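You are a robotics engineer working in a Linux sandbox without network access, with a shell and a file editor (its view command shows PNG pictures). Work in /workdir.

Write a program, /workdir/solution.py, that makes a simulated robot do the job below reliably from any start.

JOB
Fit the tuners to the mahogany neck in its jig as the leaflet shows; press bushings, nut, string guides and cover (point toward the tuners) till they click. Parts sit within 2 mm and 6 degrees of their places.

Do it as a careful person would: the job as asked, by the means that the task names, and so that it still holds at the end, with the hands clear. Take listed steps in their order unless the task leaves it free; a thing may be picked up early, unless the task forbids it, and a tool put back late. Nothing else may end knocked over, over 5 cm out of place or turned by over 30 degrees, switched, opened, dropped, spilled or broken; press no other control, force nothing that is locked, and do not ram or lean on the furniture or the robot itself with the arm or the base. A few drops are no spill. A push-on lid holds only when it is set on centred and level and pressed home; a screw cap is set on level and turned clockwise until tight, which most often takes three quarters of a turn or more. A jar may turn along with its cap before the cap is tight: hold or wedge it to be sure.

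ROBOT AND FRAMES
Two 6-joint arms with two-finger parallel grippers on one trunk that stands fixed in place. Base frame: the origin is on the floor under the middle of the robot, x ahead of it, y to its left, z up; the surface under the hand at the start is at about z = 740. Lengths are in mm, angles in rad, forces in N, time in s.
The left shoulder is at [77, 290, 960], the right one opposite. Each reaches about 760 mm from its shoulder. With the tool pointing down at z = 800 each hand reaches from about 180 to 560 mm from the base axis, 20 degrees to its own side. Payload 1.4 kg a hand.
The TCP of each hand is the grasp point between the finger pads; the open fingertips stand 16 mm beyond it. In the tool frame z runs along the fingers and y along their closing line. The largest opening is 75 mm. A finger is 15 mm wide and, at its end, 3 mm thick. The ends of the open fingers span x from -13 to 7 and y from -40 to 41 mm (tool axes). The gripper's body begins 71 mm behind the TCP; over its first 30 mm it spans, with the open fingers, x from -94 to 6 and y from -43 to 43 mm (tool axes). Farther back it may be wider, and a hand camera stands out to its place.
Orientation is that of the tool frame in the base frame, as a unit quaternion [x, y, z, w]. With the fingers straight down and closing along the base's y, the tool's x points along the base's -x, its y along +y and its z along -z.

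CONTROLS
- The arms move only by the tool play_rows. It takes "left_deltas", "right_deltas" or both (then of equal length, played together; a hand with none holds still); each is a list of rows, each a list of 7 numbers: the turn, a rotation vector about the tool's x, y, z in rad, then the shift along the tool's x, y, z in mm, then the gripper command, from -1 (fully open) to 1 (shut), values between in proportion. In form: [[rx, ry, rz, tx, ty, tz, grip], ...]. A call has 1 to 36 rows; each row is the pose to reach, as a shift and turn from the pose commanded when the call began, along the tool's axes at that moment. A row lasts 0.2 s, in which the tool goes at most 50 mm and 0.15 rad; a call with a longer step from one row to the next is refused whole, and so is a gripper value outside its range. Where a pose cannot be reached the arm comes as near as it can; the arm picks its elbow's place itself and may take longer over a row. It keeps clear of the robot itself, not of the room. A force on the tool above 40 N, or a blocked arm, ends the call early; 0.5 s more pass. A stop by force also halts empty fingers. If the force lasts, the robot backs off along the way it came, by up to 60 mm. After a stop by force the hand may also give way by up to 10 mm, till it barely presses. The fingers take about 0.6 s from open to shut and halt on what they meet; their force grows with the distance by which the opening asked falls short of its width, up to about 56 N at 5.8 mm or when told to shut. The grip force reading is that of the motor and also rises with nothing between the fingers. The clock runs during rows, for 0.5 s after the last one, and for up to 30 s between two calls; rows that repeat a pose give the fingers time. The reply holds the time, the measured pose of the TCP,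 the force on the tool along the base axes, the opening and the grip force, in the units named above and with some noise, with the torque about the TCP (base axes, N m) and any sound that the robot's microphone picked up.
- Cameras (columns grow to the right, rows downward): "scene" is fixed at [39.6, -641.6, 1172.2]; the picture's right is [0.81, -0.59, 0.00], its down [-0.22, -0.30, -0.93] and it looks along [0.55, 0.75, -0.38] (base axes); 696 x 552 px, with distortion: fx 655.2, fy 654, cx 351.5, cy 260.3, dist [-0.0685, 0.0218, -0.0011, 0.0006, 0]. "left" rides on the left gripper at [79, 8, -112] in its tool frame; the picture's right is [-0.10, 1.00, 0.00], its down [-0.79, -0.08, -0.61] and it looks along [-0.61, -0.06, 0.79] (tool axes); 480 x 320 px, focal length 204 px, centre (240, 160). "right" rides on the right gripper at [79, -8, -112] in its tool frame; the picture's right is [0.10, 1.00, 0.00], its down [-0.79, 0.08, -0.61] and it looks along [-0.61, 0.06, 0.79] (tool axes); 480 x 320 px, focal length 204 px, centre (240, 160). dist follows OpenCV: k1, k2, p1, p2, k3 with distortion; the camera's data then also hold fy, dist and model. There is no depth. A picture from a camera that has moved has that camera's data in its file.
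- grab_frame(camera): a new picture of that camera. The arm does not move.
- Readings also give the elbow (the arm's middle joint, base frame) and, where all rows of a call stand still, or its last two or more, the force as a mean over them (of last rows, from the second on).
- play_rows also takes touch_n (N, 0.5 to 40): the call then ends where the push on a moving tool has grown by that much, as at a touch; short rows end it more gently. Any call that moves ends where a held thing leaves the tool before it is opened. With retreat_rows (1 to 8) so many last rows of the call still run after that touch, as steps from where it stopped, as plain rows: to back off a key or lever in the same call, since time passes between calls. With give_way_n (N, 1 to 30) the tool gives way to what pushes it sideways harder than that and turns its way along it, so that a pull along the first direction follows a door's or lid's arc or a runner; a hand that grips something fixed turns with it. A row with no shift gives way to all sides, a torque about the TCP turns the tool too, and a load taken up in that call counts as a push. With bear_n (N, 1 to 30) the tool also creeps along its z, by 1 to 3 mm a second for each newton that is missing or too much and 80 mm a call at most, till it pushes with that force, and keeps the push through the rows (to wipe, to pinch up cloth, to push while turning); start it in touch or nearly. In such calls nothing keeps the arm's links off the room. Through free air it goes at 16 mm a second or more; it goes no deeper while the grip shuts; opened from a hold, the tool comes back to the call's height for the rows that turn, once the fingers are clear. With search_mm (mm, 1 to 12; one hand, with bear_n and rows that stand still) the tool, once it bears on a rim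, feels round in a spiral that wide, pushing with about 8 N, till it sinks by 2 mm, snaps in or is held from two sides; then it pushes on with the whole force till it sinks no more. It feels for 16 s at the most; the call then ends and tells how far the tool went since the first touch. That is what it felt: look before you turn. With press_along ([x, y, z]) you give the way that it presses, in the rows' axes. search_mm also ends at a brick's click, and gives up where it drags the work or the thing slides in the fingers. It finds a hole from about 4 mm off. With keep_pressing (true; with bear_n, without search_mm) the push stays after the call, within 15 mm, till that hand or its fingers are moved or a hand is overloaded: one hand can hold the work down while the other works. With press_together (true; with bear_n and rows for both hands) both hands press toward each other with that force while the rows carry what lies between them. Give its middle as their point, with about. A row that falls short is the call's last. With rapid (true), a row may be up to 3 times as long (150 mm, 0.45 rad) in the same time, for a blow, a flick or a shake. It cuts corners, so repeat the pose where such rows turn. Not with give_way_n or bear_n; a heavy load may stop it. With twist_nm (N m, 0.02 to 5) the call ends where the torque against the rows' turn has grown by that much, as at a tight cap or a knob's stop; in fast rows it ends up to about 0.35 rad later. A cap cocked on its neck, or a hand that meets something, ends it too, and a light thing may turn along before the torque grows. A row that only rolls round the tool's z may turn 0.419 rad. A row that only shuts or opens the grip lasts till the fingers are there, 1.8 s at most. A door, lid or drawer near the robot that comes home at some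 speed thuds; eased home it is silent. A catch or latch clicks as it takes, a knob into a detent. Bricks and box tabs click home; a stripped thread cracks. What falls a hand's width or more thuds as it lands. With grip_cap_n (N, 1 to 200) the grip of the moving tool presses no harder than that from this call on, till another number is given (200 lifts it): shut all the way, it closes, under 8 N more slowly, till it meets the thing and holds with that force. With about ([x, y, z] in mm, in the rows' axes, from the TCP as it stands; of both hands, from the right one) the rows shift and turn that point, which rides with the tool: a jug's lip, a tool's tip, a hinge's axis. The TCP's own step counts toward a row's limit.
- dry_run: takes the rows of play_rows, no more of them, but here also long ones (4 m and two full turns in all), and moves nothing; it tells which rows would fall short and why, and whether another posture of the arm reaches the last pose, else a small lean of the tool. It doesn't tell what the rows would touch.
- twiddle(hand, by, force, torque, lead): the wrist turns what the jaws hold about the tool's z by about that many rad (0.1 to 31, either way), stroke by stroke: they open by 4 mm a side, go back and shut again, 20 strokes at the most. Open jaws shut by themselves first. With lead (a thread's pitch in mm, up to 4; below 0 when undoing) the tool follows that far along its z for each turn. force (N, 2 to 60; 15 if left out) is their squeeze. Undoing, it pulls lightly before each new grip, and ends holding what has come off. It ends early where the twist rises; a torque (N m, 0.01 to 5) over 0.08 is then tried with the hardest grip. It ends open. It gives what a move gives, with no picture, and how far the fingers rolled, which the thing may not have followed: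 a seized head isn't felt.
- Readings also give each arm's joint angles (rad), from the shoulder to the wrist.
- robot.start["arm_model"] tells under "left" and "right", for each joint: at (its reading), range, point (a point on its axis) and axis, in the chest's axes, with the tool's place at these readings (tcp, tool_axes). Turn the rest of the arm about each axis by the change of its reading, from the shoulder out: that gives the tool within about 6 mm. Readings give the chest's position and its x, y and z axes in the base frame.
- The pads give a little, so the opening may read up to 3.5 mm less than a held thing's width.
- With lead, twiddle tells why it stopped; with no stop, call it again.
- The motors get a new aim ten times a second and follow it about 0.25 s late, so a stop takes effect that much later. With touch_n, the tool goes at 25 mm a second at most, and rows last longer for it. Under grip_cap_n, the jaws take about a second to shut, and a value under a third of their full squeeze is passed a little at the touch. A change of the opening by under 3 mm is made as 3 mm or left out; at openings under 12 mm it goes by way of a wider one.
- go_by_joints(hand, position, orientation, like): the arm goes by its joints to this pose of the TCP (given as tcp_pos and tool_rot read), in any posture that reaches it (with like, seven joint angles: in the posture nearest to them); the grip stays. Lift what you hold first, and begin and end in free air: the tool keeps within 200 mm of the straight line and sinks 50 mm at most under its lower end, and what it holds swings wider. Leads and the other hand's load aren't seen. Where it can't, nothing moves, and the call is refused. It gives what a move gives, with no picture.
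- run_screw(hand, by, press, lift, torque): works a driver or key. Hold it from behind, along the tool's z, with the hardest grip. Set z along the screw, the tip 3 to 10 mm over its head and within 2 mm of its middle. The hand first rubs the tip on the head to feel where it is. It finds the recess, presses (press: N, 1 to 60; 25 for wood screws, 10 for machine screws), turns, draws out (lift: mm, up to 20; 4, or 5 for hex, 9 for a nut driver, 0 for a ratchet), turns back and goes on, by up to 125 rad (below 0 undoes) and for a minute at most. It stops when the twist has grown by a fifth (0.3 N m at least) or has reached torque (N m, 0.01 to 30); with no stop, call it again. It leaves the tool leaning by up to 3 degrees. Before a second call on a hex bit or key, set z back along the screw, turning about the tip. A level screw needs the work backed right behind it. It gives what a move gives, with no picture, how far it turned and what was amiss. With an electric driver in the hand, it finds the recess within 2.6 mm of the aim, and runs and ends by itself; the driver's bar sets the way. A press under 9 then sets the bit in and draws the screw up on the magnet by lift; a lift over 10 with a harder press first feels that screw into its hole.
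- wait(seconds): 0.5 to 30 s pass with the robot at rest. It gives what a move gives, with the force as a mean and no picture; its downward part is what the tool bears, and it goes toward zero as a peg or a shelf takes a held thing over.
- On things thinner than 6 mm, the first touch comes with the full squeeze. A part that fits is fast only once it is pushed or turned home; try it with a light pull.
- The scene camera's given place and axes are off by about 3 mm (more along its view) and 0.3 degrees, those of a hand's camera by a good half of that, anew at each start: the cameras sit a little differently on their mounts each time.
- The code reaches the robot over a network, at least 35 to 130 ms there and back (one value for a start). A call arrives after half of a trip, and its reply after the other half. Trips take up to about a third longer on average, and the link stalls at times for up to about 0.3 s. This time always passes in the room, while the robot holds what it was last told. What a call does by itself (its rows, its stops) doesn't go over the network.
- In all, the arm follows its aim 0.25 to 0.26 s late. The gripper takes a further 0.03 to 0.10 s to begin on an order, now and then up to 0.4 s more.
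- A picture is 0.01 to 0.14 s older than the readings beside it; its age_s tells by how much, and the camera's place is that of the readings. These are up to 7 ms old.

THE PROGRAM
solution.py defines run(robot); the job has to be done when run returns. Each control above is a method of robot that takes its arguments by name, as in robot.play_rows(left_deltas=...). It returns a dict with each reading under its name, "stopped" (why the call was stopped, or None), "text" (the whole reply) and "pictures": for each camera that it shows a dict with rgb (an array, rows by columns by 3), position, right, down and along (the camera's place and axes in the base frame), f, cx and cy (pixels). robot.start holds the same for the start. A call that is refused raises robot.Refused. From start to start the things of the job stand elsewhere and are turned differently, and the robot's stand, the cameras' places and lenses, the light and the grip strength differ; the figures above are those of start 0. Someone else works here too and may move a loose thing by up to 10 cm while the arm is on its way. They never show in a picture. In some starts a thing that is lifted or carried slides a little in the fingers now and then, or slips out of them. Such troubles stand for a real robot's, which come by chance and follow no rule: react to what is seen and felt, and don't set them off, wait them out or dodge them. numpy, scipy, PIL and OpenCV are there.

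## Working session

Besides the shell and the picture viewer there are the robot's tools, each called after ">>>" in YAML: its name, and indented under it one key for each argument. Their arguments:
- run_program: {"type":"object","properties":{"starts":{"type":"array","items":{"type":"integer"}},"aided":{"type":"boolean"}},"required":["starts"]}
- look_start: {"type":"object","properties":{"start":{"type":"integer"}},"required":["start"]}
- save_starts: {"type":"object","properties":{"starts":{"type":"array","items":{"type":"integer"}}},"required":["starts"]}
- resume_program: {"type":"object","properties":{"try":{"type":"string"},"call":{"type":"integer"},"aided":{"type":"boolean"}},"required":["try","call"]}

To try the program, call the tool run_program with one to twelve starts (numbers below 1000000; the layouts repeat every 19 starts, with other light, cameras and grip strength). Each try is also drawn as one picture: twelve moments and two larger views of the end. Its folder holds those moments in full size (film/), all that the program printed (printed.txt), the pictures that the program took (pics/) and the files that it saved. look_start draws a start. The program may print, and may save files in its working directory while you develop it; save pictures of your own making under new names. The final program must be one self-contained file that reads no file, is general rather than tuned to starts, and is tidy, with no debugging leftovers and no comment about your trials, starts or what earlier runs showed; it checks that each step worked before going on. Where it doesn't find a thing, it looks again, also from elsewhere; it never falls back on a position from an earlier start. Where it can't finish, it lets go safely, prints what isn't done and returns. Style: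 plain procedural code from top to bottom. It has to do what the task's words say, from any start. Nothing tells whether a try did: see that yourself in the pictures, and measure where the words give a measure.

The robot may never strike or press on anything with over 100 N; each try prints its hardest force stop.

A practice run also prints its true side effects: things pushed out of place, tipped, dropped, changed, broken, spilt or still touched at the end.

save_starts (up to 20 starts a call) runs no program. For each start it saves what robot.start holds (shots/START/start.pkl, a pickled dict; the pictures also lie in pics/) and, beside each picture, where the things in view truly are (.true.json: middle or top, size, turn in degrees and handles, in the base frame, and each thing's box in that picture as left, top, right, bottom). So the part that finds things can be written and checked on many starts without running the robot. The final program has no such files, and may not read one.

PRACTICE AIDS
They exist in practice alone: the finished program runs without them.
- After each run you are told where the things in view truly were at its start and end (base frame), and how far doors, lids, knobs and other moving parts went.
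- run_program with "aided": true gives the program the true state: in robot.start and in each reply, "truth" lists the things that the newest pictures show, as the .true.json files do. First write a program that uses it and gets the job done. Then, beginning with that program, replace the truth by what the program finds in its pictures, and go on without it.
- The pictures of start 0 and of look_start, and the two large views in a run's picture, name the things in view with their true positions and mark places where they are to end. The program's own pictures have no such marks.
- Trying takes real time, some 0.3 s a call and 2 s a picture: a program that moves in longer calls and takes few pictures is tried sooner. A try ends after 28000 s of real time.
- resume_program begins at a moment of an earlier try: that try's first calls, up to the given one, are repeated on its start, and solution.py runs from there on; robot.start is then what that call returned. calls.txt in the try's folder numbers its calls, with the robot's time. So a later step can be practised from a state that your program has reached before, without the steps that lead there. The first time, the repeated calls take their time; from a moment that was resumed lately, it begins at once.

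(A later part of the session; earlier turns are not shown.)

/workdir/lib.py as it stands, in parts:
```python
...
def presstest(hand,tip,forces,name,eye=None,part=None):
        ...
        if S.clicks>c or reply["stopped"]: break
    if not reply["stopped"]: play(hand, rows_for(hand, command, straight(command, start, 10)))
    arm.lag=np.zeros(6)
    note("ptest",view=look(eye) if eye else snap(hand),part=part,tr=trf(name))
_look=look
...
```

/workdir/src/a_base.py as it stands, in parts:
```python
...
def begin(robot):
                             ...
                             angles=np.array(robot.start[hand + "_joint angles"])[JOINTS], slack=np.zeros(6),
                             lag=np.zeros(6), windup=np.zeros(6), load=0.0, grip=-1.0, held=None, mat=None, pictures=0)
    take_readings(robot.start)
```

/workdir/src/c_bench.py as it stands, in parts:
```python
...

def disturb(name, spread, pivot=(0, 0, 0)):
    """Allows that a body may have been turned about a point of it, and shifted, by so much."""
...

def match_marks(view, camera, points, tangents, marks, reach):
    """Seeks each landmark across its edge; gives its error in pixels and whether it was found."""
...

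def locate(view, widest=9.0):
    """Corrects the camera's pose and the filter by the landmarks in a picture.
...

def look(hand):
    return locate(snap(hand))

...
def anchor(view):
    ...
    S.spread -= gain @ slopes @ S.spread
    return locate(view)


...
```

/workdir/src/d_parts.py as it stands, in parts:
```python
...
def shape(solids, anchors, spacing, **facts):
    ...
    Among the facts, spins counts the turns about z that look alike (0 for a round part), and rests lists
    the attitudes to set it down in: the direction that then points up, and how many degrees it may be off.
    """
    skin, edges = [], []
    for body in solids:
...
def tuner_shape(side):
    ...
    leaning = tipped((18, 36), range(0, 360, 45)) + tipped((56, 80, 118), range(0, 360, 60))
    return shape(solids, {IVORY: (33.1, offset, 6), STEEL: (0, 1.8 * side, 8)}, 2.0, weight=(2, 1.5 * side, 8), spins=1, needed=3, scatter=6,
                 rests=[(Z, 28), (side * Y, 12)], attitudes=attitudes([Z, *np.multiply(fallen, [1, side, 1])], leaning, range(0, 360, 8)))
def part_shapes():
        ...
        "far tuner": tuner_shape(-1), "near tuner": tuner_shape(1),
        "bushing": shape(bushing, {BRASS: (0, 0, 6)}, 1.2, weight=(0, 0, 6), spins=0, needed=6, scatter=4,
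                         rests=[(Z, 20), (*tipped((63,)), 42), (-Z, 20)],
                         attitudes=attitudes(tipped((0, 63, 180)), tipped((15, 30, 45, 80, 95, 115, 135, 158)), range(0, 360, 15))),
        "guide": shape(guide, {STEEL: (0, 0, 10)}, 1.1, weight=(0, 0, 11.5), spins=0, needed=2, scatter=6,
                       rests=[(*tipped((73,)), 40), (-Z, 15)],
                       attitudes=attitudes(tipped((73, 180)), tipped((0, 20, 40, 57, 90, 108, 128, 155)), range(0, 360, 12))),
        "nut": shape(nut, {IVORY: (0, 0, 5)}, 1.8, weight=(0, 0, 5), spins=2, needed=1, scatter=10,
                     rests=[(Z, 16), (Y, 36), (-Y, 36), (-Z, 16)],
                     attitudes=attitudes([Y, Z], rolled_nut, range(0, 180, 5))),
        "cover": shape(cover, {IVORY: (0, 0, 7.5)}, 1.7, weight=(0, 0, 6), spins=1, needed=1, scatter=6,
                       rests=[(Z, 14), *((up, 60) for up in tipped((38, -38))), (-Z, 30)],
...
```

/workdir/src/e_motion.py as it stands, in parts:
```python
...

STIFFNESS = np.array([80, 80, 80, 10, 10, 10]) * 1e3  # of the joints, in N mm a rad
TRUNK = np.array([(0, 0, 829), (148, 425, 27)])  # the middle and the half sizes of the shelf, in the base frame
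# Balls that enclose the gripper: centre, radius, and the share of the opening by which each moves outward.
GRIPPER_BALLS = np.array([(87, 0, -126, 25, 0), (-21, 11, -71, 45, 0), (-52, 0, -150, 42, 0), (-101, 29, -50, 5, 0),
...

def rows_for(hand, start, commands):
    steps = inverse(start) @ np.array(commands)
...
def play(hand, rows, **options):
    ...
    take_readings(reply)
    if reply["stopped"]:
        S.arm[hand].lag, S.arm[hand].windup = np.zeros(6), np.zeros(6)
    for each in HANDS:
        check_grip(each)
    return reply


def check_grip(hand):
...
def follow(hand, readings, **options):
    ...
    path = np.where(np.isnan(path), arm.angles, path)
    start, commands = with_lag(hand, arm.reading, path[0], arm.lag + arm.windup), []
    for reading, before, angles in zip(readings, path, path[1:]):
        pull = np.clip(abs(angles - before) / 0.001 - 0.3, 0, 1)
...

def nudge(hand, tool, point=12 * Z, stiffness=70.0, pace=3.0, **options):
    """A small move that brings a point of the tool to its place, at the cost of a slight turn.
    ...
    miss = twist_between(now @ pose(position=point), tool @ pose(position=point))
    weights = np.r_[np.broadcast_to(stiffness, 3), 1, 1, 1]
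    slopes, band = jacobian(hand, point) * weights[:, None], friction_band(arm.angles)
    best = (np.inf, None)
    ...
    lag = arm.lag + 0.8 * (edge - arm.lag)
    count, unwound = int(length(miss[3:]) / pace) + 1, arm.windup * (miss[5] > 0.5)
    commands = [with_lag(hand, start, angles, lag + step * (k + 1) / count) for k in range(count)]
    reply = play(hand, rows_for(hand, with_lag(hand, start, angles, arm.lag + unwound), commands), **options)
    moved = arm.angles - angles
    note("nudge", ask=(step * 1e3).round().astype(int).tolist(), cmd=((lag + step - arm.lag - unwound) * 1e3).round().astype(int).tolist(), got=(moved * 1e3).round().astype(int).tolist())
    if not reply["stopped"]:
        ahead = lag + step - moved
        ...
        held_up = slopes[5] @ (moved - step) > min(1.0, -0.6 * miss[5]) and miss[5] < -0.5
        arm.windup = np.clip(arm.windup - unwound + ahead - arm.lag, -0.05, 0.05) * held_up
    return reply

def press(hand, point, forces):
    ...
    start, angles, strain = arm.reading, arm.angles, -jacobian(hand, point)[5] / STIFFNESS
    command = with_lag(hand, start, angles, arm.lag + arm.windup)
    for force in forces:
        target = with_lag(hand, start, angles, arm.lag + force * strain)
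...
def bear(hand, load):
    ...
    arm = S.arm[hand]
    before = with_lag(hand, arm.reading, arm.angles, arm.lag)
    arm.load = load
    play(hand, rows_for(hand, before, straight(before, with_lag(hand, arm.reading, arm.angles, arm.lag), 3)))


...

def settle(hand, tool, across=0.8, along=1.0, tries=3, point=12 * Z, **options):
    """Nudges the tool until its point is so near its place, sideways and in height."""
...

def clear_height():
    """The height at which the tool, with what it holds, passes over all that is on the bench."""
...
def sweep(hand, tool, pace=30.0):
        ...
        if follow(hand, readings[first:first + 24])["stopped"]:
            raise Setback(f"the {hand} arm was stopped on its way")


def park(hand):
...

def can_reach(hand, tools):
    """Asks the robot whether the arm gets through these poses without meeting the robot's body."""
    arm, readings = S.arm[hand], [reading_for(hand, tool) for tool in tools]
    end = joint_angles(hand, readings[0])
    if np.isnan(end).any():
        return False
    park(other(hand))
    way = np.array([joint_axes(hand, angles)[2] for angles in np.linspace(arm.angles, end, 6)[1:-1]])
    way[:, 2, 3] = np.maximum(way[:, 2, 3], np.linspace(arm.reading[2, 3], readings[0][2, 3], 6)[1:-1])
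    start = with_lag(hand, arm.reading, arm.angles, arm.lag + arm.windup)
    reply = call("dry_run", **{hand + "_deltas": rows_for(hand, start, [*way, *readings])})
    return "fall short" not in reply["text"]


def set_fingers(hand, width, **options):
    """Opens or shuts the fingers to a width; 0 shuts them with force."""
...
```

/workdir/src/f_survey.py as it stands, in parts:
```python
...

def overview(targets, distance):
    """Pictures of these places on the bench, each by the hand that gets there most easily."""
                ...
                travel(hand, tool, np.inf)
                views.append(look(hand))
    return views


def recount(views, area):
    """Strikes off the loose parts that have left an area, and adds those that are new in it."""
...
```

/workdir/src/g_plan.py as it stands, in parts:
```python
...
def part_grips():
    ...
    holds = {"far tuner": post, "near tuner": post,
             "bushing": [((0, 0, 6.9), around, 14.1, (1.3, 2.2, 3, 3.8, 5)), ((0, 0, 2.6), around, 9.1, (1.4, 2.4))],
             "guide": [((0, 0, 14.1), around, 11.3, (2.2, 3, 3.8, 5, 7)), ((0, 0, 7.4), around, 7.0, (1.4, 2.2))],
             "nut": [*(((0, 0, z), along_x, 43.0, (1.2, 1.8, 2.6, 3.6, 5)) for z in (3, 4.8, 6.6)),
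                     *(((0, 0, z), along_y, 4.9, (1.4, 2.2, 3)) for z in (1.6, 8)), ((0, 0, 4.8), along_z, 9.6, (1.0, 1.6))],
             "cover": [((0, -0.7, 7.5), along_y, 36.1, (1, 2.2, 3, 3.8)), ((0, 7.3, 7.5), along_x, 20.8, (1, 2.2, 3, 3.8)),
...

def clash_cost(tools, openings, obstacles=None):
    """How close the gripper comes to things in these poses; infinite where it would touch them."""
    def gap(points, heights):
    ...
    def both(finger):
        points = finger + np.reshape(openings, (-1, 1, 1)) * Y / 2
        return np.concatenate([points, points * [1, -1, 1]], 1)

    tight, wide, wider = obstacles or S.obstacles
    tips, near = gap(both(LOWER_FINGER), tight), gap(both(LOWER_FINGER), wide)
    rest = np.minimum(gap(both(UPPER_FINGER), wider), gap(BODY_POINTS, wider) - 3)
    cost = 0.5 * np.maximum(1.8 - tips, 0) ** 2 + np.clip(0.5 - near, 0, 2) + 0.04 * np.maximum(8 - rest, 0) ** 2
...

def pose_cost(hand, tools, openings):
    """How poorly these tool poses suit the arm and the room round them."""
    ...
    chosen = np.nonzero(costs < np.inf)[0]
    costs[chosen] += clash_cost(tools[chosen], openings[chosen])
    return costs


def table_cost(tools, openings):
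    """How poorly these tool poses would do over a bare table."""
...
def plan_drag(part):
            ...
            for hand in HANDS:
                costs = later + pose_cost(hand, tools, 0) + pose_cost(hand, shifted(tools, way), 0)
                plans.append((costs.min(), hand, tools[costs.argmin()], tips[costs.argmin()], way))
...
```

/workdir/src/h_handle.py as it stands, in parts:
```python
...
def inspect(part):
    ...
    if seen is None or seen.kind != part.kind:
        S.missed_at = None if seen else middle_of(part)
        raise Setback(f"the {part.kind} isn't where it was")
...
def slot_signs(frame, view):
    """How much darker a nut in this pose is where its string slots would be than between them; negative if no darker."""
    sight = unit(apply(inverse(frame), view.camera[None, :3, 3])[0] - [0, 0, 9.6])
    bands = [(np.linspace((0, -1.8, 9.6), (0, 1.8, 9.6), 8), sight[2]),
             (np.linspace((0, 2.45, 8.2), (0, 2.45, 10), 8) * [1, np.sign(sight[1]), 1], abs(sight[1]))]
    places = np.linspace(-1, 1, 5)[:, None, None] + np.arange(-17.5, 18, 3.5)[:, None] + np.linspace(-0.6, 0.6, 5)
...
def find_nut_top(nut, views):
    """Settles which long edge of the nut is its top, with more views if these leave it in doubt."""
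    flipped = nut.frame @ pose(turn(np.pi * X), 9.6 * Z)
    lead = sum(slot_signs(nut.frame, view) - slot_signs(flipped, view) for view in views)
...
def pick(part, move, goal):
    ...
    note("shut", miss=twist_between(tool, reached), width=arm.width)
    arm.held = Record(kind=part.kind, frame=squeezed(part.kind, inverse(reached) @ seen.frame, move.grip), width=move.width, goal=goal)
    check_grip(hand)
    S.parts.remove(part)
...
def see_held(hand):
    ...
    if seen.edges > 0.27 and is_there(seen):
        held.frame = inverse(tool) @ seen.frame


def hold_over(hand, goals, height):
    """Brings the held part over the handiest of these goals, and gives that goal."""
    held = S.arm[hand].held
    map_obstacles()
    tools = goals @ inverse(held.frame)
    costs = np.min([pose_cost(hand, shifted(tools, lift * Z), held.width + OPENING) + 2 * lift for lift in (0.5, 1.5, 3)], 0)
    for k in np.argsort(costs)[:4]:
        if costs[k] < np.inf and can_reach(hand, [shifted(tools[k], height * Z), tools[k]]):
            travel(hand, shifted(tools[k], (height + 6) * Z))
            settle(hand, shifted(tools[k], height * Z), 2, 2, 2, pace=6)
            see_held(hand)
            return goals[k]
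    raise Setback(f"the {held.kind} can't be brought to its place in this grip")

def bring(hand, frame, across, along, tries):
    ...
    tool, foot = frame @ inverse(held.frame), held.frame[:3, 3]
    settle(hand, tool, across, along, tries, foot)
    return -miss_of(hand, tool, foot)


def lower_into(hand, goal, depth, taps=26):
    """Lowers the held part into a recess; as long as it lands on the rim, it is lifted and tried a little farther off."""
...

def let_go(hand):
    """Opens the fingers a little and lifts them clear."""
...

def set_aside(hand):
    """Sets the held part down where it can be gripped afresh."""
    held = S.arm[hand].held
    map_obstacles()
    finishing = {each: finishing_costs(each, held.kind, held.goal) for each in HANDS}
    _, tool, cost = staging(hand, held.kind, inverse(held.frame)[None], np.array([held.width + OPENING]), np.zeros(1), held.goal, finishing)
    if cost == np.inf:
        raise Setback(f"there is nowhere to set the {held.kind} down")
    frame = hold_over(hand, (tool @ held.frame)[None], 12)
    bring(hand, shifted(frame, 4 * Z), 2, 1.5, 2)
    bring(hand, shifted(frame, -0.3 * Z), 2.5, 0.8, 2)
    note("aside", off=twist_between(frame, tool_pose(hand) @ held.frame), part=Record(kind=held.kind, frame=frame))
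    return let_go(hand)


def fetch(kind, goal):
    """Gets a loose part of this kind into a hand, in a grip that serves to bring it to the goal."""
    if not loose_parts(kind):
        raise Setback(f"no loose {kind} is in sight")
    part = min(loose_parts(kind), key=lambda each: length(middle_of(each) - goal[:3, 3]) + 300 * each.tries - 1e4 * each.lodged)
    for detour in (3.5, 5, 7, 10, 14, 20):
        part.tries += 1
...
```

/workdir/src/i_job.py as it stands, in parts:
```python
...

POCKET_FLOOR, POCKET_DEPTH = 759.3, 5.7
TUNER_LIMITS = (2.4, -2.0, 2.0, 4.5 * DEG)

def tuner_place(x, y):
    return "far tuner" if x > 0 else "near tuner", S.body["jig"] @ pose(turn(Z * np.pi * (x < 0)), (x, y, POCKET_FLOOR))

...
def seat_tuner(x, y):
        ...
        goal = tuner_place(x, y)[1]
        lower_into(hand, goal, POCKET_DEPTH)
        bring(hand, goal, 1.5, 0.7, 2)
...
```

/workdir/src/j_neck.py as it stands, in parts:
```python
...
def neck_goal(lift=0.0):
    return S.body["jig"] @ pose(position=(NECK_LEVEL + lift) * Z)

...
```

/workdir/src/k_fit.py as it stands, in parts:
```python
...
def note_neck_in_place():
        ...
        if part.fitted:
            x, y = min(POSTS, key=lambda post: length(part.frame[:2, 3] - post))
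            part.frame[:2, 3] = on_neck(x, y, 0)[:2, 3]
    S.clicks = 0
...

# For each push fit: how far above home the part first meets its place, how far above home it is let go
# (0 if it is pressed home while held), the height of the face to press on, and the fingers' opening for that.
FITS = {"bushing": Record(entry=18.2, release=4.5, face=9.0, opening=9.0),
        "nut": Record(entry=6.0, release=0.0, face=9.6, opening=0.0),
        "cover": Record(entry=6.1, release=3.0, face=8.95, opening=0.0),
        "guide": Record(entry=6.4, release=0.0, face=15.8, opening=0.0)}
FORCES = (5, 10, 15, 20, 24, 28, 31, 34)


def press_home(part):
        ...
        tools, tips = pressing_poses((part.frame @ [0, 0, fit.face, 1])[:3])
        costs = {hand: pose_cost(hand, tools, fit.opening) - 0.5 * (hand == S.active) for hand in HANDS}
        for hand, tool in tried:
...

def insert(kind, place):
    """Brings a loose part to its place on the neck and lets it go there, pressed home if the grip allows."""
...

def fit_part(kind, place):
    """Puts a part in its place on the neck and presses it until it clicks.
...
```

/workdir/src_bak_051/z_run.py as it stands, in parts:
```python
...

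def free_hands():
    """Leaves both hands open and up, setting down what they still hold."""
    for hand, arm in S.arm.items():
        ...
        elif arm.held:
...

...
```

```bash
cd /workdir && grep -h -o "out of reach[^.]*\.\|[^.]*fell short[^.]*\.\|[^.]*came as near[^.]*\." -r runs/051*/log.txt runs/051*/printed.txt 2>/dev/null | sort | uniq -c | head; cat rec.py | head -60; ls runs/051_start3
```

```text
# development: a stand-in for the robot that counts calls and keeps the truth
class DevStop(BaseException): pass
class Tape:
    def __init__(s,robot):
        s.r=robot;s.start=robot.start;s.Refused=robot.Refused;s.n=0;s.made=0;s.limit=4500;s.truth=robot.start.get('truth')
    def __getattr__(s,name):
        f=getattr(s.r,name)
        def g(**k):
            s.n+=1;s.made+=1
            if s.made>s.limit: raise DevStop
            r=f(**k)
            if r.get('truth'): s.truth=r['truth']
            x=[l for l in r['text'].split('\n') if l and not l.startswith(('left_','right_','chest','time_s','left joints','right joints','head pan','truth','pictures'))]
            x=[l for l in x if not (l.startswith('stops so far'))]
            if name=='grab_frame': x=[l for l in x if 'heard' in l]
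            if x and 'every row is in reach' not in x[0]:
                with open('log.txt','a') as o: print(s.n,'  >>',name,' | '.join(x)[:400],file=o)
            return r
        return g
calls.txt
ck_1074.pkl
ck_1189.pkl
ck_1325.pkl
ck_1406.pkl
ck_149.pkl
ck_1491.pkl
ck_1801.pkl
ck_388.pkl
ck_467.pkl
ck_532.pkl
ck_597.pkl
ck_645.pkl
ck_654.pkl
ck_85.pkl
ck_957.pkl
film
film.png
log.txt
notes.pkl
notes.pkls
pics
printed.txt
solution.py
```

```bash
cd /workdir && cat runs/05[01]*/log.txt runs/04[5-9]*/log.txt | grep '>> play_rows' | cut -d'>' -f3 | sed 's/[0-9.-]\+/N/g' | cut -c1-230 | sort | uniq -c | sort -rn | head -20; sed -n 80,130p lib.py; cat mk.py
```

```text
   3252  play_rows stops so far: N
     84  play_rows stops so far: N | stopped in row N (right hand): the arm was blocked (hand on something outside); the commanded pose is now the measured one
     33  play_rows heard: snap
     30  play_rows stops so far: N | stopped in row N (left hand): the arm was blocked (hand on something outside); the commanded pose is now the measured one
     24  play_rows left hand out of reach, approached as far as the arm can: row N (row N: the arm would meet the robot's body; short by N mm and N rad)
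     11  play_rows right hand out of reach, approached as far as the arm can: row N (row N: the arm would meet the robot's body; short by N mm and N rad)
      6  play_rows stopped in row N (left hand): the arm was blocked (hand on something outside); the commanded pose is now the measured one
      2  play_rows stopped in row N (right hand): the held thing left the tool; the commanded pose is now the measured one
      2  play_rows stopped in row N (right hand): the force on the tool passed its limit at N N (the readings are from after the stop); the commanded pose is now the measured one
      2  play_rows heard: snap | stops so far: N | stopped in row N (right hand): the arm was blocked (hand on something outside); the commanded pose is now the measured one
      1  play_rows stopped in row N (right hand): the arm was blocked (hand on something outside); the commanded pose is now the measured one
      1  play_rows stopped in row N (left hand): the force on the tool passed its limit at N N (the readings are from after the stop); the commanded pose is now the measured one
      1  play_rows stopped in row N (left hand): the force on the tool changed by as much as was asked; the commanded pose now lies on the row's line, as far along as the tool got
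      1  play_rows heard: snap | stopped in row N (right hand): the arm was blocked (hand on something outside); the commanded pose is now the measured one
      1  play_rows heard: snap | stopped in row N (left hand): the arm was blocked; the commanded pose is now the measured one
      1  play_rows heard: pop
        with open('notes.pkls','ab') as o: pickle.dump(e,o)
    def f(x):
        if isinstance(x,np.ndarray) and x.shape==(6,): return str(np.r_[x[:3]/DEG,x[3:]].round(1))
        if isinstance(x,Record) and hasattr(x,'kind'): return '<%s %s t%.0f c%.2f e%.2f>'%(x.kind,x.frame[:3,3].round(1),tilt(x),getattr(x,'colour',0),getattr(x,'edges',0))
        if isinstance(x,Record) and hasattr(x,'matches'): return 'm%d/%d'%(x.matches,x.neck_matches)
        if isinstance(x,Record): return ' '.join(f'{a}={f(b)}' for a,b in vars(x).items() if not (isinstance(b,np.ndarray) and b.ndim>1))
        if isinstance(x,list): return ','.join(map(f,x))
        if isinstance(x,float): return '%.2f'%x
        if isinstance(x,np.ndarray): return str(x.round(1))
        return str(x)
    with open('log.txt','a') as o: print(S.robot.n,what,*[f'{a}={f(b)}' for a,b in k.items()],file=o)
def checkpoint(name=None):
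    d={k:v for k,v in vars(S).items() if k not in('robot','shapes','grips','obstacles','ground','footing','reply','seen')}
    pickle.dump(d,open(f'ck_{S.robot.n}.pkl','wb'));note('checkpoint',name=name)
def restore(robot,path):
    S.missed_at=None;S.searches=0;S.clicks=0;S.neck_known=True;S.setbacks=0;S.done=1
    vars(S).update(pickle.load(open(path,'rb')));S.robot=robot;robot.n=int(path.split('_')[-1][:-4]);S.shapes=part_shapes();S.grips=part_grips();S.reply=robot.start
    if len(S.state)==86:
        S.state=np.r_[S.state,np.zeros(6)];P=np.eye(92)*1e-10;P[:86,:86]=S.spread;S.spread=P;S.body['jig']=np.eye(4);S.marks[S.marks[:,16]<0,16]=3
    for a in S.arm.values(): a.load=getattr(a,'load',0.);a.windup=getattr(a,'windup',np.zeros(6))
    for p in S.parts: p.failed=getattr(p,'failed',[]);p.tries=getattr(p,'tries',0);p.lodged=getattr(p,'lodged',False);p.inspected=getattr(p,'inspected',False);p.edges=getattr(p,'edges',1.)
    map_obstacles()
def savelog(): pickle.dump(dict(log=[],origin=S.origin,cradle=getattr(S,'cradle',None)),open('notes.pkl','wb'))
class Refused(Exception): pass
def entries(run,keep=lambda e:True):
    import os
    d='/workdir/runs/'+run if os.path.isdir('/workdir/runs/'+run) else glob.glob(f'/workdir/runs/{run}*')[0]
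    f=open(d+'/notes.pkls','rb');S.shapes=getattr(S,'shapes',None) or part_shapes()
    while True:
        try: e=pickle.load(f)
        except EOFError: return
        if not keep(e): continue
        for v in e.get('views',[e['view']] if 'view' in e else []): v.rgb=cv2.imdecode(v.rgb,-1);v.mask=cv2.imdecode(v.mask,-1)
        yield e
def tru(name,zmin=770):
    r=[]
    for t in S.robot.truth or []:
        p=[v for k,v in t.items() if k.startswith(('middle','centre','center','pos'))]
        if name in t['name'] and p and p[0][2]>zmin: r.append([round(a) for a in p[0]])
    return r
def trf(name,zmin=770): return str([(t['centre'],t.get('tilt'),t.get('foot_top_z')) for t in S.robot.truth or [] if name in t['name'] and t['centre'][2]>zmin])
def presstest(hand,tip,forces,name,eye=None,part=None):
    arm=S.arm[hand]
    start, angles, strain = arm.reading, arm.angles, -jacobian(hand, tip)[5] / STIFFNESS
    command = with_lag(hand, start, angles, arm.lag);c=S.clicks
    for force in forces:
        target = with_lag(hand, start, angles, arm.lag + force * strain)
        reply = play(hand, rows_for(hand, command, straight(command, target, 6) + [target] * 2))
        command=target
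        note("ptest",view=look(eye) if eye else snap(hand),part=part,force=force,read=arm.force,moved=twist_between(start @ pose(position=tip), arm.reading @ pose(position=tip)),tr=trf(name))
        if S.clicks>c or reply["stopped"]: break
# mk.py CHECKPOINT|- 'body' : writes an experiment as solution.py
import sys,textwrap
ck=sys.argv[1];body=sys.stdin.read()
open('/workdir/solution.py','w').write('''import os;os.environ['OMP_NUM_THREADS']='1';os.environ['OPENBLAS_NUM_THREADS']='1'
import sys;sys.path.insert(0,'/workdir')
from lib import *
from rec import Tape,DevStop
def run(robot):
    robot=Tape(robot);t0=time.time()
    try:
        %s
%s
    except (Setback,DevStop) as e: print('STOP',repr(e))
    finally: savelog();print(robot.n,'%%.0fs'%%(time.time()-t0))
'''%("begin(robot)" if ck=='-' else "restore(robot,'/workdir/runs/%s.pkl')"%ck,textwrap.indent(body,' '*8)))
```

```bash
cd /workdir && cat > /tmp/e1.py <<'EOF'
import sys;sys.path.insert(0,'/workdir')
from ed import edit
# --- base
edit('src/a_base.py',
 ('''lag=np.zeros(6), windup=np.zeros(6), load=0.0, grip=-1.0, held=None, mat=None, pictures=0)
    take_readings(robot.start)
''','''load=0.0, grip=-1.0, held=None, mat=None, pictures=0, refused=[])
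    take_readings(robot.start)
    for hand in HANDS:
        relax(hand)
'''))
# --- motion
edit('src/e_motion.py',
 ('''STIFFNESS = np.array([80, 80, 80, 10, 10, 10]) * 1e3  # of the joints, in N mm a rad
''','''STIFFNESS = np.array([80, 80, 80, 10, 10, 10]) * 1e3  # of the joints, in N mm a rad
WINDUP_LIMITS = np.array([0.015, 0.015, 0.015, 0.04, 0.04, 0.04])
'''),
 ('''def rows_for(hand, start, commands):''','''def relax(hand):
    """Takes the arm's command to be just what it reads."""
    arm = S.arm[hand]
    arm.lag, arm.windup, arm.command = np.zeros(6), np.zeros(6), arm.reading


def command_of(hand):
    """The command that rows have to start from, so that it can't creep far ahead of a tool that is held back."""
    arm = S.arm[hand]
    expected = with_lag(hand, arm.reading, arm.angles, arm.lag + arm.windup)
    if arm.load or arm.command is None:
        arm.command = expected
    surplus = twist_between(expected, arm.command)
    return twisted(expected, surplus * (1 - 9 / max(length(surplus * [100, 100, 100, 1, 1, 1]), 9)))


def rows_for(hand, start, commands):'''),
 ('''    if reply["stopped"]:
        S.arm[hand].lag, S.arm[hand].windup = np.zeros(6), np.zeros(6)
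    for each''','''    if reply["stopped"]:
        relax(hand)
    elif "out of reach" in reply["text"] or S.arm[hand].command is None:
        S.arm[hand].command = None
    else:
        S.arm[hand].command = S.arm[hand].command @ pose(turn(rows[-1, :3]), rows[-1, 3:6])
    for each'''),
 ('''    start, commands = with_lag(hand, arm.reading, path[0], arm.lag + arm.windup), []
''','''    start, commands = command_of(hand), []
'''),
 ('''    count, unwound = int(length(miss[3:]) / pace) + 1, arm.windup * (miss[5] > 0.5)
    commands = [with_lag(hand, start, angles, lag + step * (k + 1) / count) for k in range(count)]
    reply = play(hand, rows_for(hand, with_lag(hand, start, angles, arm.lag + unwound), commands), **options)
    moved = arm.angles - angles
    note("nudge", ask=(step * 1e3).round().astype(int).tolist(), cmd=((lag + step - arm.lag - unwound) * 1e3).round().astype(int).tolist(), got=(moved * 1e3).round().astype(int).tolist())
''','''    count, kept = int(length(miss[3:]) / pace) + 1, np.clip(arm.windup, -WINDUP_LIMITS, WINDUP_LIMITS) * (miss[5] < 0.5)
    commands = [with_lag(hand, start, angles, lag + kept + step * (k + 1) / count) for k in range(count)]
    reply = play(hand, rows_for(hand, command_of(hand), commands))
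    moved = arm.angles - angles
    note("nudge", ask=(step * 1e3).round().astype(int).tolist(), got=(moved * 1e3).round().astype(int).tolist(), surplus=twist_between(with_lag(hand, arm.reading, arm.angles, edge), arm.reading if arm.command is None else arm.command))
'''),
 ('def nudge(hand, tool, point=12 * Z, stiffness=70.0, pace=3.0, **options):','def nudge(hand, tool, point, stiffness, pace=3.0):'),
 ('''    weights = np.r_[np.broadcast_to(stiffness, 3), 1, 1, 1]
''','''    weights = np.r_[stiffness, 1, 1, 1]
'''),
 ('''        arm.windup = np.clip(arm.windup - unwound + ahead - arm.lag, -0.05, 0.05) * held_up
''','''        arm.windup = (kept + ahead - arm.lag) * held_up
'''),
 ('''    command = with_lag(hand, start, angles, arm.lag + arm.windup)
    for force''','''    command = command_of(hand)
    for force'''),
 ('''        play(hand, rows_for(hand, command, straight(command, start, 10)))
    arm.lag, arm.windup = np.zeros(6), np.zeros(6)
''','''        play(hand, rows_for(hand, command, straight(command, start, 10)))
    arm.lag, arm.windup = np.zeros(6), np.zeros(6)
'''),
 ('''    before = with_lag(hand, arm.reading, arm.angles, arm.lag)
    arm.load = load
    play(hand, rows_for(hand, before, straight(before, with_lag(hand, arm.reading, arm.angles, arm.lag), 3)))
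''','''    before = with_lag(hand, arm.reading, arm.angles, arm.lag)
    arm.load, arm.command = load, None
    play(hand, rows_for(hand, before, straight(before, with_lag(hand, arm.reading, arm.angles, arm.lag), 3)))
'''),
 (('def settle(','def clear_height'),'''def settle(hand, tool, across, along, tries, point=12 * Z, pace=3.0, lever=0.0):
    """Nudges the tool until its point is so near its place, sideways and in height; a swing counts as at this lever."""
    def is_near():
        miss = miss_of(hand, tool, point)
        note("settle", miss=miss, across=across, q3=S.arm[hand].angles[2], swing=twist_between(tool_pose(hand), tool)[2] / DEG)
        return np.hypot(length(miss[:2]), lever * twist_between(tool_pose(hand), tool)[2]) < across and abs(miss[2]) < along

    for _ in range(tries):
        if is_near() or nudge(hand, tool, point, [70, 70, max(70, 2 * lever)], pace)["stopped"]:
            break
    return is_near()


'''),
 ('''            raise Setback(f"the {hand} arm was stopped on its way")
''','''            raise Setback(f"the {hand} arm was stopped on its way")
    arm.command = None
'''),
 (('def can_reach(','def set_fingers'),'''def can_reach(hand, tools):
    """Asks the robot whether the arm gets through these poses without meeting the robot's body, and notes if it doesn't."""
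    arm, readings = S.arm[hand], [reading_for(hand, tool) for tool in tools]
    end = joint_angles(hand, readings[0])
    if not np.isnan(end).any():
        park(other(hand))
        way = np.array([joint_axes(hand, angles)[2] for angles in np.linspace(arm.angles, end, 6)[1:-1]])
        way[:, 2, 3] = np.maximum(way[:, 2, 3], np.linspace(arm.reading[2, 3], readings[0][2, 3], 6)[1:-1])
        if "fall short" not in call("dry_run", **{hand + "_deltas": rows_for(hand, command_of(hand), [*way, *readings])})["text"]:
            return True
    arm.refused.append(tools[-1])
    return False


'''))
# --- plan
edit('src/g_plan.py',
 ('''"bushing": [((0, 0, 6.9), around, 14.1, (1.3, 2.2, 3, 3.8, 5)), ((0, 0, 2.6), around, 9.1, (1.4, 2.4))],
             "guide": [((0, 0, 14.1), around, 11.3, (2.2, 3, 3.8, 5, 7)), ((0, 0, 7.4), around, 7.0, (1.4, 2.2))],
             "nut": [*(((0, 0, z), along_x, 43.0, (1.2, 1.8, 2.6, 3.6, 5)) for z in (3, 4.8, 6.6)),
                     *(((0, 0, z), along_y, 4.9, (1.4, 2.2, 3)) for z in (1.6, 8)), ((0, 0, 4.8), along_z, 9.6, (1.0, 1.6))],''',
  '''"bushing": [((0, 0, 6.9), around, 14.1, (1.3, 2.2, 3, 3.8, 5)), ((0, 0, 1.8), around, 9.1, (1.4, 2.0))],
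             "guide": [((0, 0, 14.1), around, 11.0, (2.2, 3, 3.8, 5, 7)), ((0, 0, 7.4), around, 7.0, (1.4, 2.2))],
             "nut": [*(((0, 0, z), along_x, 43.0, (1.2, 1.8, 2.6, 3.6, 5)) for z in (2, 4.75, 7.5)),
                     *(((0, 0, z), along_y, 4.5, (1.4, 2.2, 3)) for z in (1.5, 8)), ((0, 0, 4.75), along_z, 9.5, (1.0, 1.6))],'''),
 ('''def clash_cost(tools, openings, obstacles=None):
    """How close the gripper comes to things in these poses; infinite where it would touch them."""''',
  '''def clash_cost(tools, openings, obstacles=None, stroke=OPENING):
    """How close the gripper comes to things in these poses, as it shuts by a stroke; infinite where it would touch them."""'''),
 ('''        points = finger + np.reshape(openings, (-1, 1, 1)) * Y / 2
''','''        points = finger + np.reshape(openings, (-1, 1, 1)) * Y / 2
'''),
 ('''    tips, near = gap(both(LOWER_FINGER), tight), gap(both(LOWER_FINGER), wide)
''','''    pad = LOWER_FINGER[(LOWER_FINGER[:, 1] == 0) & (LOWER_FINGER[:, 2] > 8)] - stroke * Y / 2
    tips, near = gap(both(np.vstack([LOWER_FINGER, pad])), tight), gap(both(LOWER_FINGER), wide)
'''),
 ('''def pose_cost(hand, tools, openings):''','''def pose_cost(hand, tools, openings, stroke=OPENING):'''),
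 ('''    costs[chosen] += clash_cost(tools[chosen], openings[chosen])
    return costs


def table_cost''','''    costs[chosen] += clash_cost(tools[chosen], openings[chosen], stroke=stroke)
    for refused in S.arm[hand].refused:
        apart = length((tools[chosen] - refused)[:, :3] / [0.7, 0.7, 0.7, 70])
        costs[chosen] += 6 * np.exp(-np.sum(apart**2, 1))
    return costs


def table_cost'''),
 ('''later + pose_cost(hand, tools, 0) + pose_cost(hand, shifted(tools, way), 0)''','''later + pose_cost(hand, tools, 0, 0) + pose_cost(hand, shifted(tools, way), 0, 0)'''))
# --- handling
edit('src/h_handle.py',
 ('S.missed_at = None if seen else middle_of(part)','S.missed_at = middle_of(part)'),
 ('view.camera[None, :3, 3])[0] - [0, 0, 9.6])','view.camera[None, :3, 3])[0] - [0, 0, 9.5])'),
 ('''[(np.linspace((0, -1.8, 9.6), (0, 1.8, 9.6), 8), sight[2]),
             (np.linspace((0, 2.45, 8.2), (0, 2.45, 10), 8)''','''[(np.linspace((0, -1.7, 9.5), (0, 1.7, 9.5), 8), sight[2]),
             (np.linspace((0, 2.25, 8.1), (0, 2.25, 9.9), 8)'''),
 ('pose(turn(np.pi * X), 9.6 * Z)','pose(turn(np.pi * X), 9.5 * Z)'),
 ('''    arm.held = Record(kind=part.kind, frame=squeezed(part.kind, inverse(reached) @ seen.frame, move.grip), width=move.width, goal=goal)
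''','''    frame = squeezed(part.kind, inverse(reached) @ seen.frame, move.grip)
    arm.held = Record(kind=part.kind, frame=frame, width=move.width, source=reached, goal=goal)
'''),
 ('''        held.frame = inverse(tool) @ seen.frame


def hold_over''','''        held.frame = inverse(tool) @ seen.frame
        if seen is slid and seen.frame[:3, 2] @ frame[:3, 2] < np.cos(5 * DEG):
            raise Setback(f"the {held.kind} has slid in the fingers")


def hover(hand, frame, height):
    """Brings the held part so high over a pose, and looks how it sits in the fingers."""
    tool = frame @ inverse(S.arm[hand].held.frame)
    travel(hand, shifted(tool, (height + 6) * Z))
    settle(hand, shifted(tool, height * Z), 2, 2, 2, pace=6)
    see_held(hand)


def hold_over'''),
 ('''            travel(hand, shifted(tools[k], (height + 6) * Z))
            settle(hand, shifted(tools[k], height * Z), 2, 2, 2, pace=6)
            see_held(hand)
            return goals[k]
''','''            hover(hand, goals[k], height)
            return goals[k]
'''),
 ('''    settle(hand, tool, across, along, tries, foot)
    return -miss_of(hand, tool, foot)
''','''    settle(hand, tool, across, along, tries, foot, lever=S.shapes[held.kind].lever)
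    return -miss_of(hand, tool, foot)
'''),
 (('def lower_into(','def let_go'),'''def bear_down(hand, frame, height):
    """Nudges the held part once toward this height over a pose; gives how far from that pose its foot then is."""
    return bring(hand, shifted(frame, height * Z), 0, 0, 1) + height * Z


def lower_into(hand, goal, rim, floor):
    """Lowers the held part into a recess whose rim and floor would stop it so far above a goal.

    As long as it lands on the rim, it is lifted and tried a little farther off.
    """
    rims, inside = [rim - 0.4], rim - min(3.2, 0.55 * (rim - floor))
    for tap in range(28):
        stray = 0.5 * np.sqrt(max(tap % 7 * (1 + tap // 7) - 1, 0))
        aim = twisted(goal, stray * np.r_[0, 0, np.sin(1.7 * tap) * 1.2 * DEG, np.cos(2.4 * tap), np.sin(2.4 * tap), 0])
        if tap and tap % 7 == 0:
            bring(hand, shifted(goal, (rim + 7) * Z), 2, 2, 2)
            see_held(hand)
        if bring(hand, shifted(aim, (rim + 1.8) * Z), 0.7, 1.0, 4)[2] < -3.3:
            return
        off = bear_down(hand, aim, rim - 5)
        note("tap", stray=stray, off=off)
        if off[2] < np.median(rims) - 0.8:
            off = bear_down(hand, shifted(aim, off * [1, 1, 0]), max(rim - 6, floor - 1))
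            note("sink", z=off[2])
        if off[2] < inside or S.clicks > 0:
            return
        rims.append(off[2])
    raise Setback(f"the {S.arm[hand].held.kind} won't go into its place")


'''),
 (('def set_aside(','def fetch'),'''def set_aside(hand):
    """Sets the held part down where it can be gripped afresh, or else where it was taken from."""
    held = S.arm[hand].held
    map_obstacles()
    finishing = {each: finishing_costs(each, held.kind, held.goal) for each in HANDS}
    for _ in range(4):
        _, tool, cost = staging(hand, held.kind, inverse(held.frame)[None], np.array([held.width + OPENING]), np.zeros(1), held.goal, finishing)
        if cost < np.inf and can_reach(hand, [shifted(tool, 12 * Z), tool]):
            frame = tool @ held.frame
            break
    else:
        frame = held.source @ held.frame
        frame = shifted(frame, np.clip(resting_lift(S.shapes[held.kind], frame), 0, 3) * Z)
    hover(hand, frame, 12)
    bring(hand, shifted(frame, 4 * Z), 2, 1.5, 2)
    bring(hand, shifted(frame, -0.3 * Z), 2.5, 0.8, 2)
    note("aside", off=twist_between(frame, tool_pose(hand) @ held.frame), part=Record(kind=held.kind, frame=frame))
    return let_go(hand)


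'''),
 ('''    part = min(loose_parts(kind), key=lambda each: length(middle_of(each) - goal[:3, 3]) + 300 * each.tries - 1e4 * each.lodged)
''','''    part = min(loose_parts(kind), key=lambda each: (length(middle_of(each) - goal[:3, 3]) + 300 * each.tries
                                                    + 600 * (each.edges < 0.3) - 1e4 * each.lodged))
'''))
edit('src/d_parts.py',
 ('''the attitudes to set it down in: the direction that then points up, and how many degrees it may be off.
''','''the attitudes to set it down in: the direction that then points up, and how many degrees it may be off.
    The lever tells how much a turn about z matters when the part is fitted.
'''),
 ('spins=1, needed=3, scatter=6,','spins=1, lever=20, needed=3, scatter=6,'),
 ('spins=0, needed=6,','spins=0, lever=0, needed=6,'),('spins=0, needed=2,','spins=0, lever=0, needed=2,'),
 ('spins=2, needed=1,','spins=2, lever=90, needed=1,'),('spins=1, needed=1,','spins=1, lever=25, needed=1,'))
# --- tuners
edit('src/i_job.py',
 ('POCKET_FLOOR, POCKET_DEPTH = 759.3, 5.7\n','POCKET_FLOOR, POCKET_DEPTH, POST_OFFSET = 759.7, 5.3, 1.8\n'),
 ('(x, y, POCKET_FLOOR))','(x, y + POST_OFFSET, POCKET_FLOOR))'),
 ('lower_into(hand, goal, POCKET_DEPTH)','lower_into(hand, goal, POCKET_DEPTH, 0)'))
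edit('src/j_neck.py',
 ('pose(position=(NECK_LEVEL + lift) * Z)','pose(position=(0, POST_OFFSET, NECK_LEVEL + lift))'))
edit('src/k_fit.py',
 ('''            x, y = min(POSTS, key=lambda post: length(part.frame[:2, 3] - post))
''','''            x, y = min(POSTS, key=lambda post: length(part.frame[:2, 3] - on_neck(*post, 0)[:2, 3]))
'''),
 (('# For each push fit','FORCES ='),'''# For each push fit: how far above home the part first meets its place, how far above home it is let go
# (0 if it is pressed home while held), the height of the face to press on, and the fingers' opening for that.
FITS = {"bushing": Record(rim=18.2, release=4.5, face=9.0, opening=9.0),
        "nut": Record(rim=5.7, release=1.2, face=9.5, opening=0.0),
        "cover": Record(rim=6.1, release=2.2, face=8.9, opening=0.0),
        "guide": Record(rim=6.4, release=0.0, face=15.7, opening=0.0)}
RIDGE = 2.9  # so far above home the nut stands on the ridge before its slot
'''),
 ('pose_cost(hand, tools, fit.opening) -','pose_cost(hand, tools, fit.opening, 0) -'),
 (('def insert(','def fit_part'),'''def slide_into_slot(hand, goal):
    """Lands the held nut on the ridge and slides it against the end of the fingerboard, where it drops into its slot."""
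    along = S.body["neck"][:3, 1]
    for tap in range(12):
        aim = twisted(goal, np.r_[0, 0, 0.5 * DEG * np.sqrt(tap) * np.sin(2.4 * tap), 0, 0, 0])
        if tap and tap % 4 == 0:
            bring(hand, shifted(goal, (RIDGE + 9) * Z - 2.3 * along), 2, 2, 2)
            see_held(hand)
        bring(hand, shifted(aim, (RIDGE + 2) * Z - 2.3 * along), 0.8, 1.0, 4)
        landed = bear_down(hand, shifted(aim, -2.3 * along), RIDGE - 3.5)[2]
        for push, drop in ((1, 1), (1.5, 3), (0.3, 3)):
            off = bear_down(hand, shifted(aim, push * along), landed - drop)
            note("slide", landed=landed, off=off + push * along, swing=twist_between(goal, tool_pose(hand) @ S.arm[hand].held.frame)[:3] / DEG)
        if off[2] < min(landed - 1.2, RIDGE - 0.3) or off[2] < RIDGE - 2.2 or S.clicks > 0:
            return
    raise Setback("the nut won't go into its slot")


def insert(kind, place):
    """Brings a loose part to its place on the neck and lets it go there, pressed home if the grip allows."""
    fit = FITS[kind]
    hand = fetch(kind, shifted(on_neck(*place), fit.release * Z))
    goal = hold_over(hand, equal_goals(kind, shifted(on_neck(*place), fit.release * Z)), fit.rim - fit.release + 7)
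    goal = pose(goal[:3, :3], on_neck(*place)[:3, 3])
    if kind == "nut":
        slide_into_slot(hand, goal)
    else:
        lower_into(hand, goal, fit.rim, fit.release)
    bring(hand, shifted(goal, fit.release * Z), 3, 1.5, 2)
    if not fit.release and S.clicks < 1:
        note("inhand", part=Record(kind=kind, frame=tool_pose(hand) @ S.arm[hand].held.frame))
        press(hand, (S.arm[hand].held.frame @ [0, 0, fit.face / 2, 1])[:3], FORCES)
    jolt()
    return let_go(hand)


'''))
edit('src/z_run.py',
 ('"nut", (0, 103.3, 20))','"nut", (0, 103.55, 20.3))'),
 ('''            S.setbacks = outer
            return
''','''            S.setbacks = outer
            for arm in S.arm.values():
                arm.refused = []
            return
'''))
edit('lib.py',("a.windup=getattr(a,'windup',np.zeros(6))","a.windup=getattr(a,'windup',np.zeros(6));a.refused=getattr(a,'refused',[]);a.command=getattr(a,'command',None)"))
EOF
python /tmp/e1.py && grep -n "settle(\|nudge(" src/*.py | grep -v "^src/e_motion"
```

```text
src/h_handle.py:180:        settle(hand, shifted(tool, height * Z), 1.2, 1.2, 3, tip)
src/h_handle.py:194:    settle(hand, shifted(tool, height * way), 2.5, 3, 2, pace=6)
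src/h_handle.py:202:    settle(hand, shifted(tool, (height - 7) * way), 1.5, 3, 3, pace=5)
src/h_handle.py:204:        settle(hand, shifted(tool, 4 * way), 1.3, 2, 3, pace=5)
src/h_handle.py:205:        if settle(hand, tool, 1.7, 0.8, 3):
src/h_handle.py:240:    settle(hand, shifted(tool, height * Z), 2, 2, 2, pace=6)
src/h_handle.py:261:    settle(hand, tool, across, along, tries, foot, lever=S.shapes[held.kind].lever)
src/j_neck.py:80:    nudge("left", frame @ inverse(held.frame), (held.frame @ [0, 80, 0, 1])[:3], [170, 60, 200])
src/j_neck.py:93:    settle("left", tool, 1.5, 2, 4, np.zeros(3), pace=5)
src/k_fit.py:46:        settle(hand, shifted(tool, 12 * Z), 1.5, 2, 3, edge, pace=5)
src/k_fit.py:50:            settle(hand, shifted(tool, 3.5 * Z), 0.7, 1.5, 4, edge)
src/k_fit.py:51:            settle(hand, tool, 0, 0, 1, edge)
```

```bash
cd /workdir && cat > /tmp/e2.py <<'EOF'
import sys;sys.path.insert(0,'/workdir')
from ed import edit
edit('src/c_bench.py',
 (('def disturb(','def match_marks'),'''def disturb(name, spread, pivot=(0, 0, 0), riders=()):
    """Allows that a body, with those that ride on it, may have been turned about a point of it, and shifted, by so much."""
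    modes, centre = np.zeros((STATE_SIZE, 6)), (S.body[name] @ np.r_[pivot, 1])[:3]
    for each in (name, *riders):
        modes[BODY_STATE[each]] = np.eye(6)
        modes[BODY_STATE[each]][3:, :3] = np.cross(centre - S.body[each][:3, 3], np.eye(3)).T
    S.spread += modes * np.square(spread) @ modes.T


'''),
 ('def locate(view, widest=9.0):','def locate(view, widest):'),
 ('''def look(hand):
    return locate(snap(hand))''','''def look(hand, widest=9.0):
    """Takes a picture and places it by the landmarks whose doubt is less than so many pixels."""
    return locate(snap(hand), widest)'''),
 ('''    return locate(view)
''','''    return locate(view, 9.0)
'''))
edit('src/f_survey.py',
 ('def overview(targets, distance):','def overview(targets, distance, widest=9.0):'),
 ('''                views.append(look(hand))
    return views


def recount''','''                views.append(look(hand, widest))
    return views


def recount'''))
edit('src/z_run.py',
 ('''def accomplish(''','''def see_jig():
    """Finds the jig again, which may have been dragged a little; what stands in it has gone along."""
    before = S.body["jig"]
    disturb("jig", [0, 0, 0.02, 6, 6, 0], 240 * Y, ["neck"] if neck_is_on_posts() else [])
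    views = overview(apply(before, np.outer([-50, 30, 490], Y))[:, :2], 250, 30.0)
    note("jig", views=views, moved=twist_between(before, S.body["jig"]))
    for part in S.parts:
        if part.fitted or part.lodged:
            part.frame = S.body["jig"] @ inverse(before) @ part.frame


def accomplish('''),
 ('''            free_hands()
            take_stock(kind)
''','''            free_hands()
            if S.setbacks and S.neck_known:
                see_jig()
            take_stock(kind)
'''))
EOF
python /tmp/e2.py && python build.py /tmp/built.py | tail; cat t20.py | head -30; time python t20.py 051_start9 217 -18 -116
```

```text
unused in see_jig {'views'}
unused top: set()
undefined: set()
2586 lines
from t8h import *
run,call_=sys.argv[1],int(sys.argv[2]);load(run)
e=next(entries(run,lambda e:e['call']==call_ and 'views' in e));V=[fat(v) for v in e['views']];S.body=e['body'];map_ground()
c=np.array([float(a) for a in sys.argv[3:5]]);area=[(c[0]-45,c[0]+45),(c[1]-45,c[1]+45)]
print([(t['name'],np.array(t['centre'])-S.origin,t['yaw'],t['tilt']) for t in e['truth'] if length((t['centre']-S.origin)[:2]-c)<45])
ims=[]
for mat,size,least in ((IVORY, 5, 0.18),(STEEL,3,.13)):
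  for spot in spots_of(V,mat,size,least,area):
    sh=views_on(V,spot);best=None
    for k in S.shapes:
        if mat in S.shapes[k].anchors:
            p=identify([k],sh,spot,mat);print(mat,spot,k,p.frame[:3,3],tilt(p).round(),'%.0f %.2f %.2f'%(p.score,p.colour,p.edges),resting_lift(S.shapes[k],p.frame).round(1))
            if best is None or p.score>best.score: best=p
    ims+=[overlay(v,[best],np.r_[c,750],45,300) for v in sh[:2]]
mont(ims[:12],4,'v/a.png')
[('bass side tuner', array([ -18.27, -116.4 ,  762.  ]), -62.0, 90)]
0 [ -4.5 -90.5 746. ] far tuner [ -21.64 -104.56  770.84] 142.0 350 0.36 0.16 -0.0
0 [ -4.5 -90.5 746. ] near tuner [ -27.93 -114.17  765.05] 56.0 314 0.43 0.14 -1.1
0 [ -4.5 -90.5 746. ] nut [-15.73 -89.26 748.11] 93.0 247 0.36 0.19 0.1
0 [ -4.5 -90.5 746. ] cover [-10.58 -96.62 744.73] 25.0 228 0.30 0.16 -0.1
0 [ -27. -101.  746.] far tuner [-16.45 -93.3  761.05] 104.0 341 0.29 0.13 -0.2
0 [ -27. -101.  746.] near tuner [-14.91 -97.7  761.  ] 104.0 318 0.28 0.14 -0.1
0 [ -27. -101.  746.] nut [ -25.93 -101.66  750.57] 4.0 516 0.58 0.28 -0.1
0 [ -27. -101.  746.] cover [ -18.13 -103.82  745.57] 64.0 686 0.77 0.21 0.2
3 [ -6. -89. 746.] far tuner [-12.2  -87.45 751.91] 90.0 190 0.28 0.12 0.0
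3 [ -6. -89. 746.] near tuner [-16.75 -96.46 755.6 ] 90.0 261 0.25 0.17 -0.5
3 [ -6. -89. 746.] guide [ -2.91 -92.64 741.06] 22.0 186 0.84 0.24 -0.6
3 [-16.5 -95.  746. ] far tuner [-14.49 -94.55 757.57] 91.0 1242 0.71 0.31 -2.3
3 [-16.5 -95.  746. ] near tuner [-21.28 -99.05 755.24] 86.0 852 0.53 0.26 -0.1
3 [-16.5 -95.  746. ] guide [ -7.12 -98.28 741.16] 25.0 193 1.05 0.14 -0.6
3 [ -27. -101.  746.] far tuner [-14.57 -94.62 757.56] 90.0 1310 0.70 0.31 -2.3
3 [ -27. -101.  746.] near tuner [-14.63 -92.56 751.81] 90.0 601 0.48 0.15 -0.0
3 [ -27. -101.  746.] guide [ -39.52 -110.02  749.99] 73.0 195 0.59 0.18 0.0
3 [  -3. -104.  746.] far tuner [-11.03 -91.56 751.94] 90.0 392 0.34 0.15 -0.1
3 [  -3. -104.  746.] near tuner [ -9.43 -95.57 751.88] 59.0 371 0.29 0.17 1.0
3 [  -3. -104.  746.] guide [  -0.09 -101.9   741.63] 48.0 153 0.92 0.15 -0.7
real	0m21.680s
user	0m21.142s
sys	0m0.920s
```

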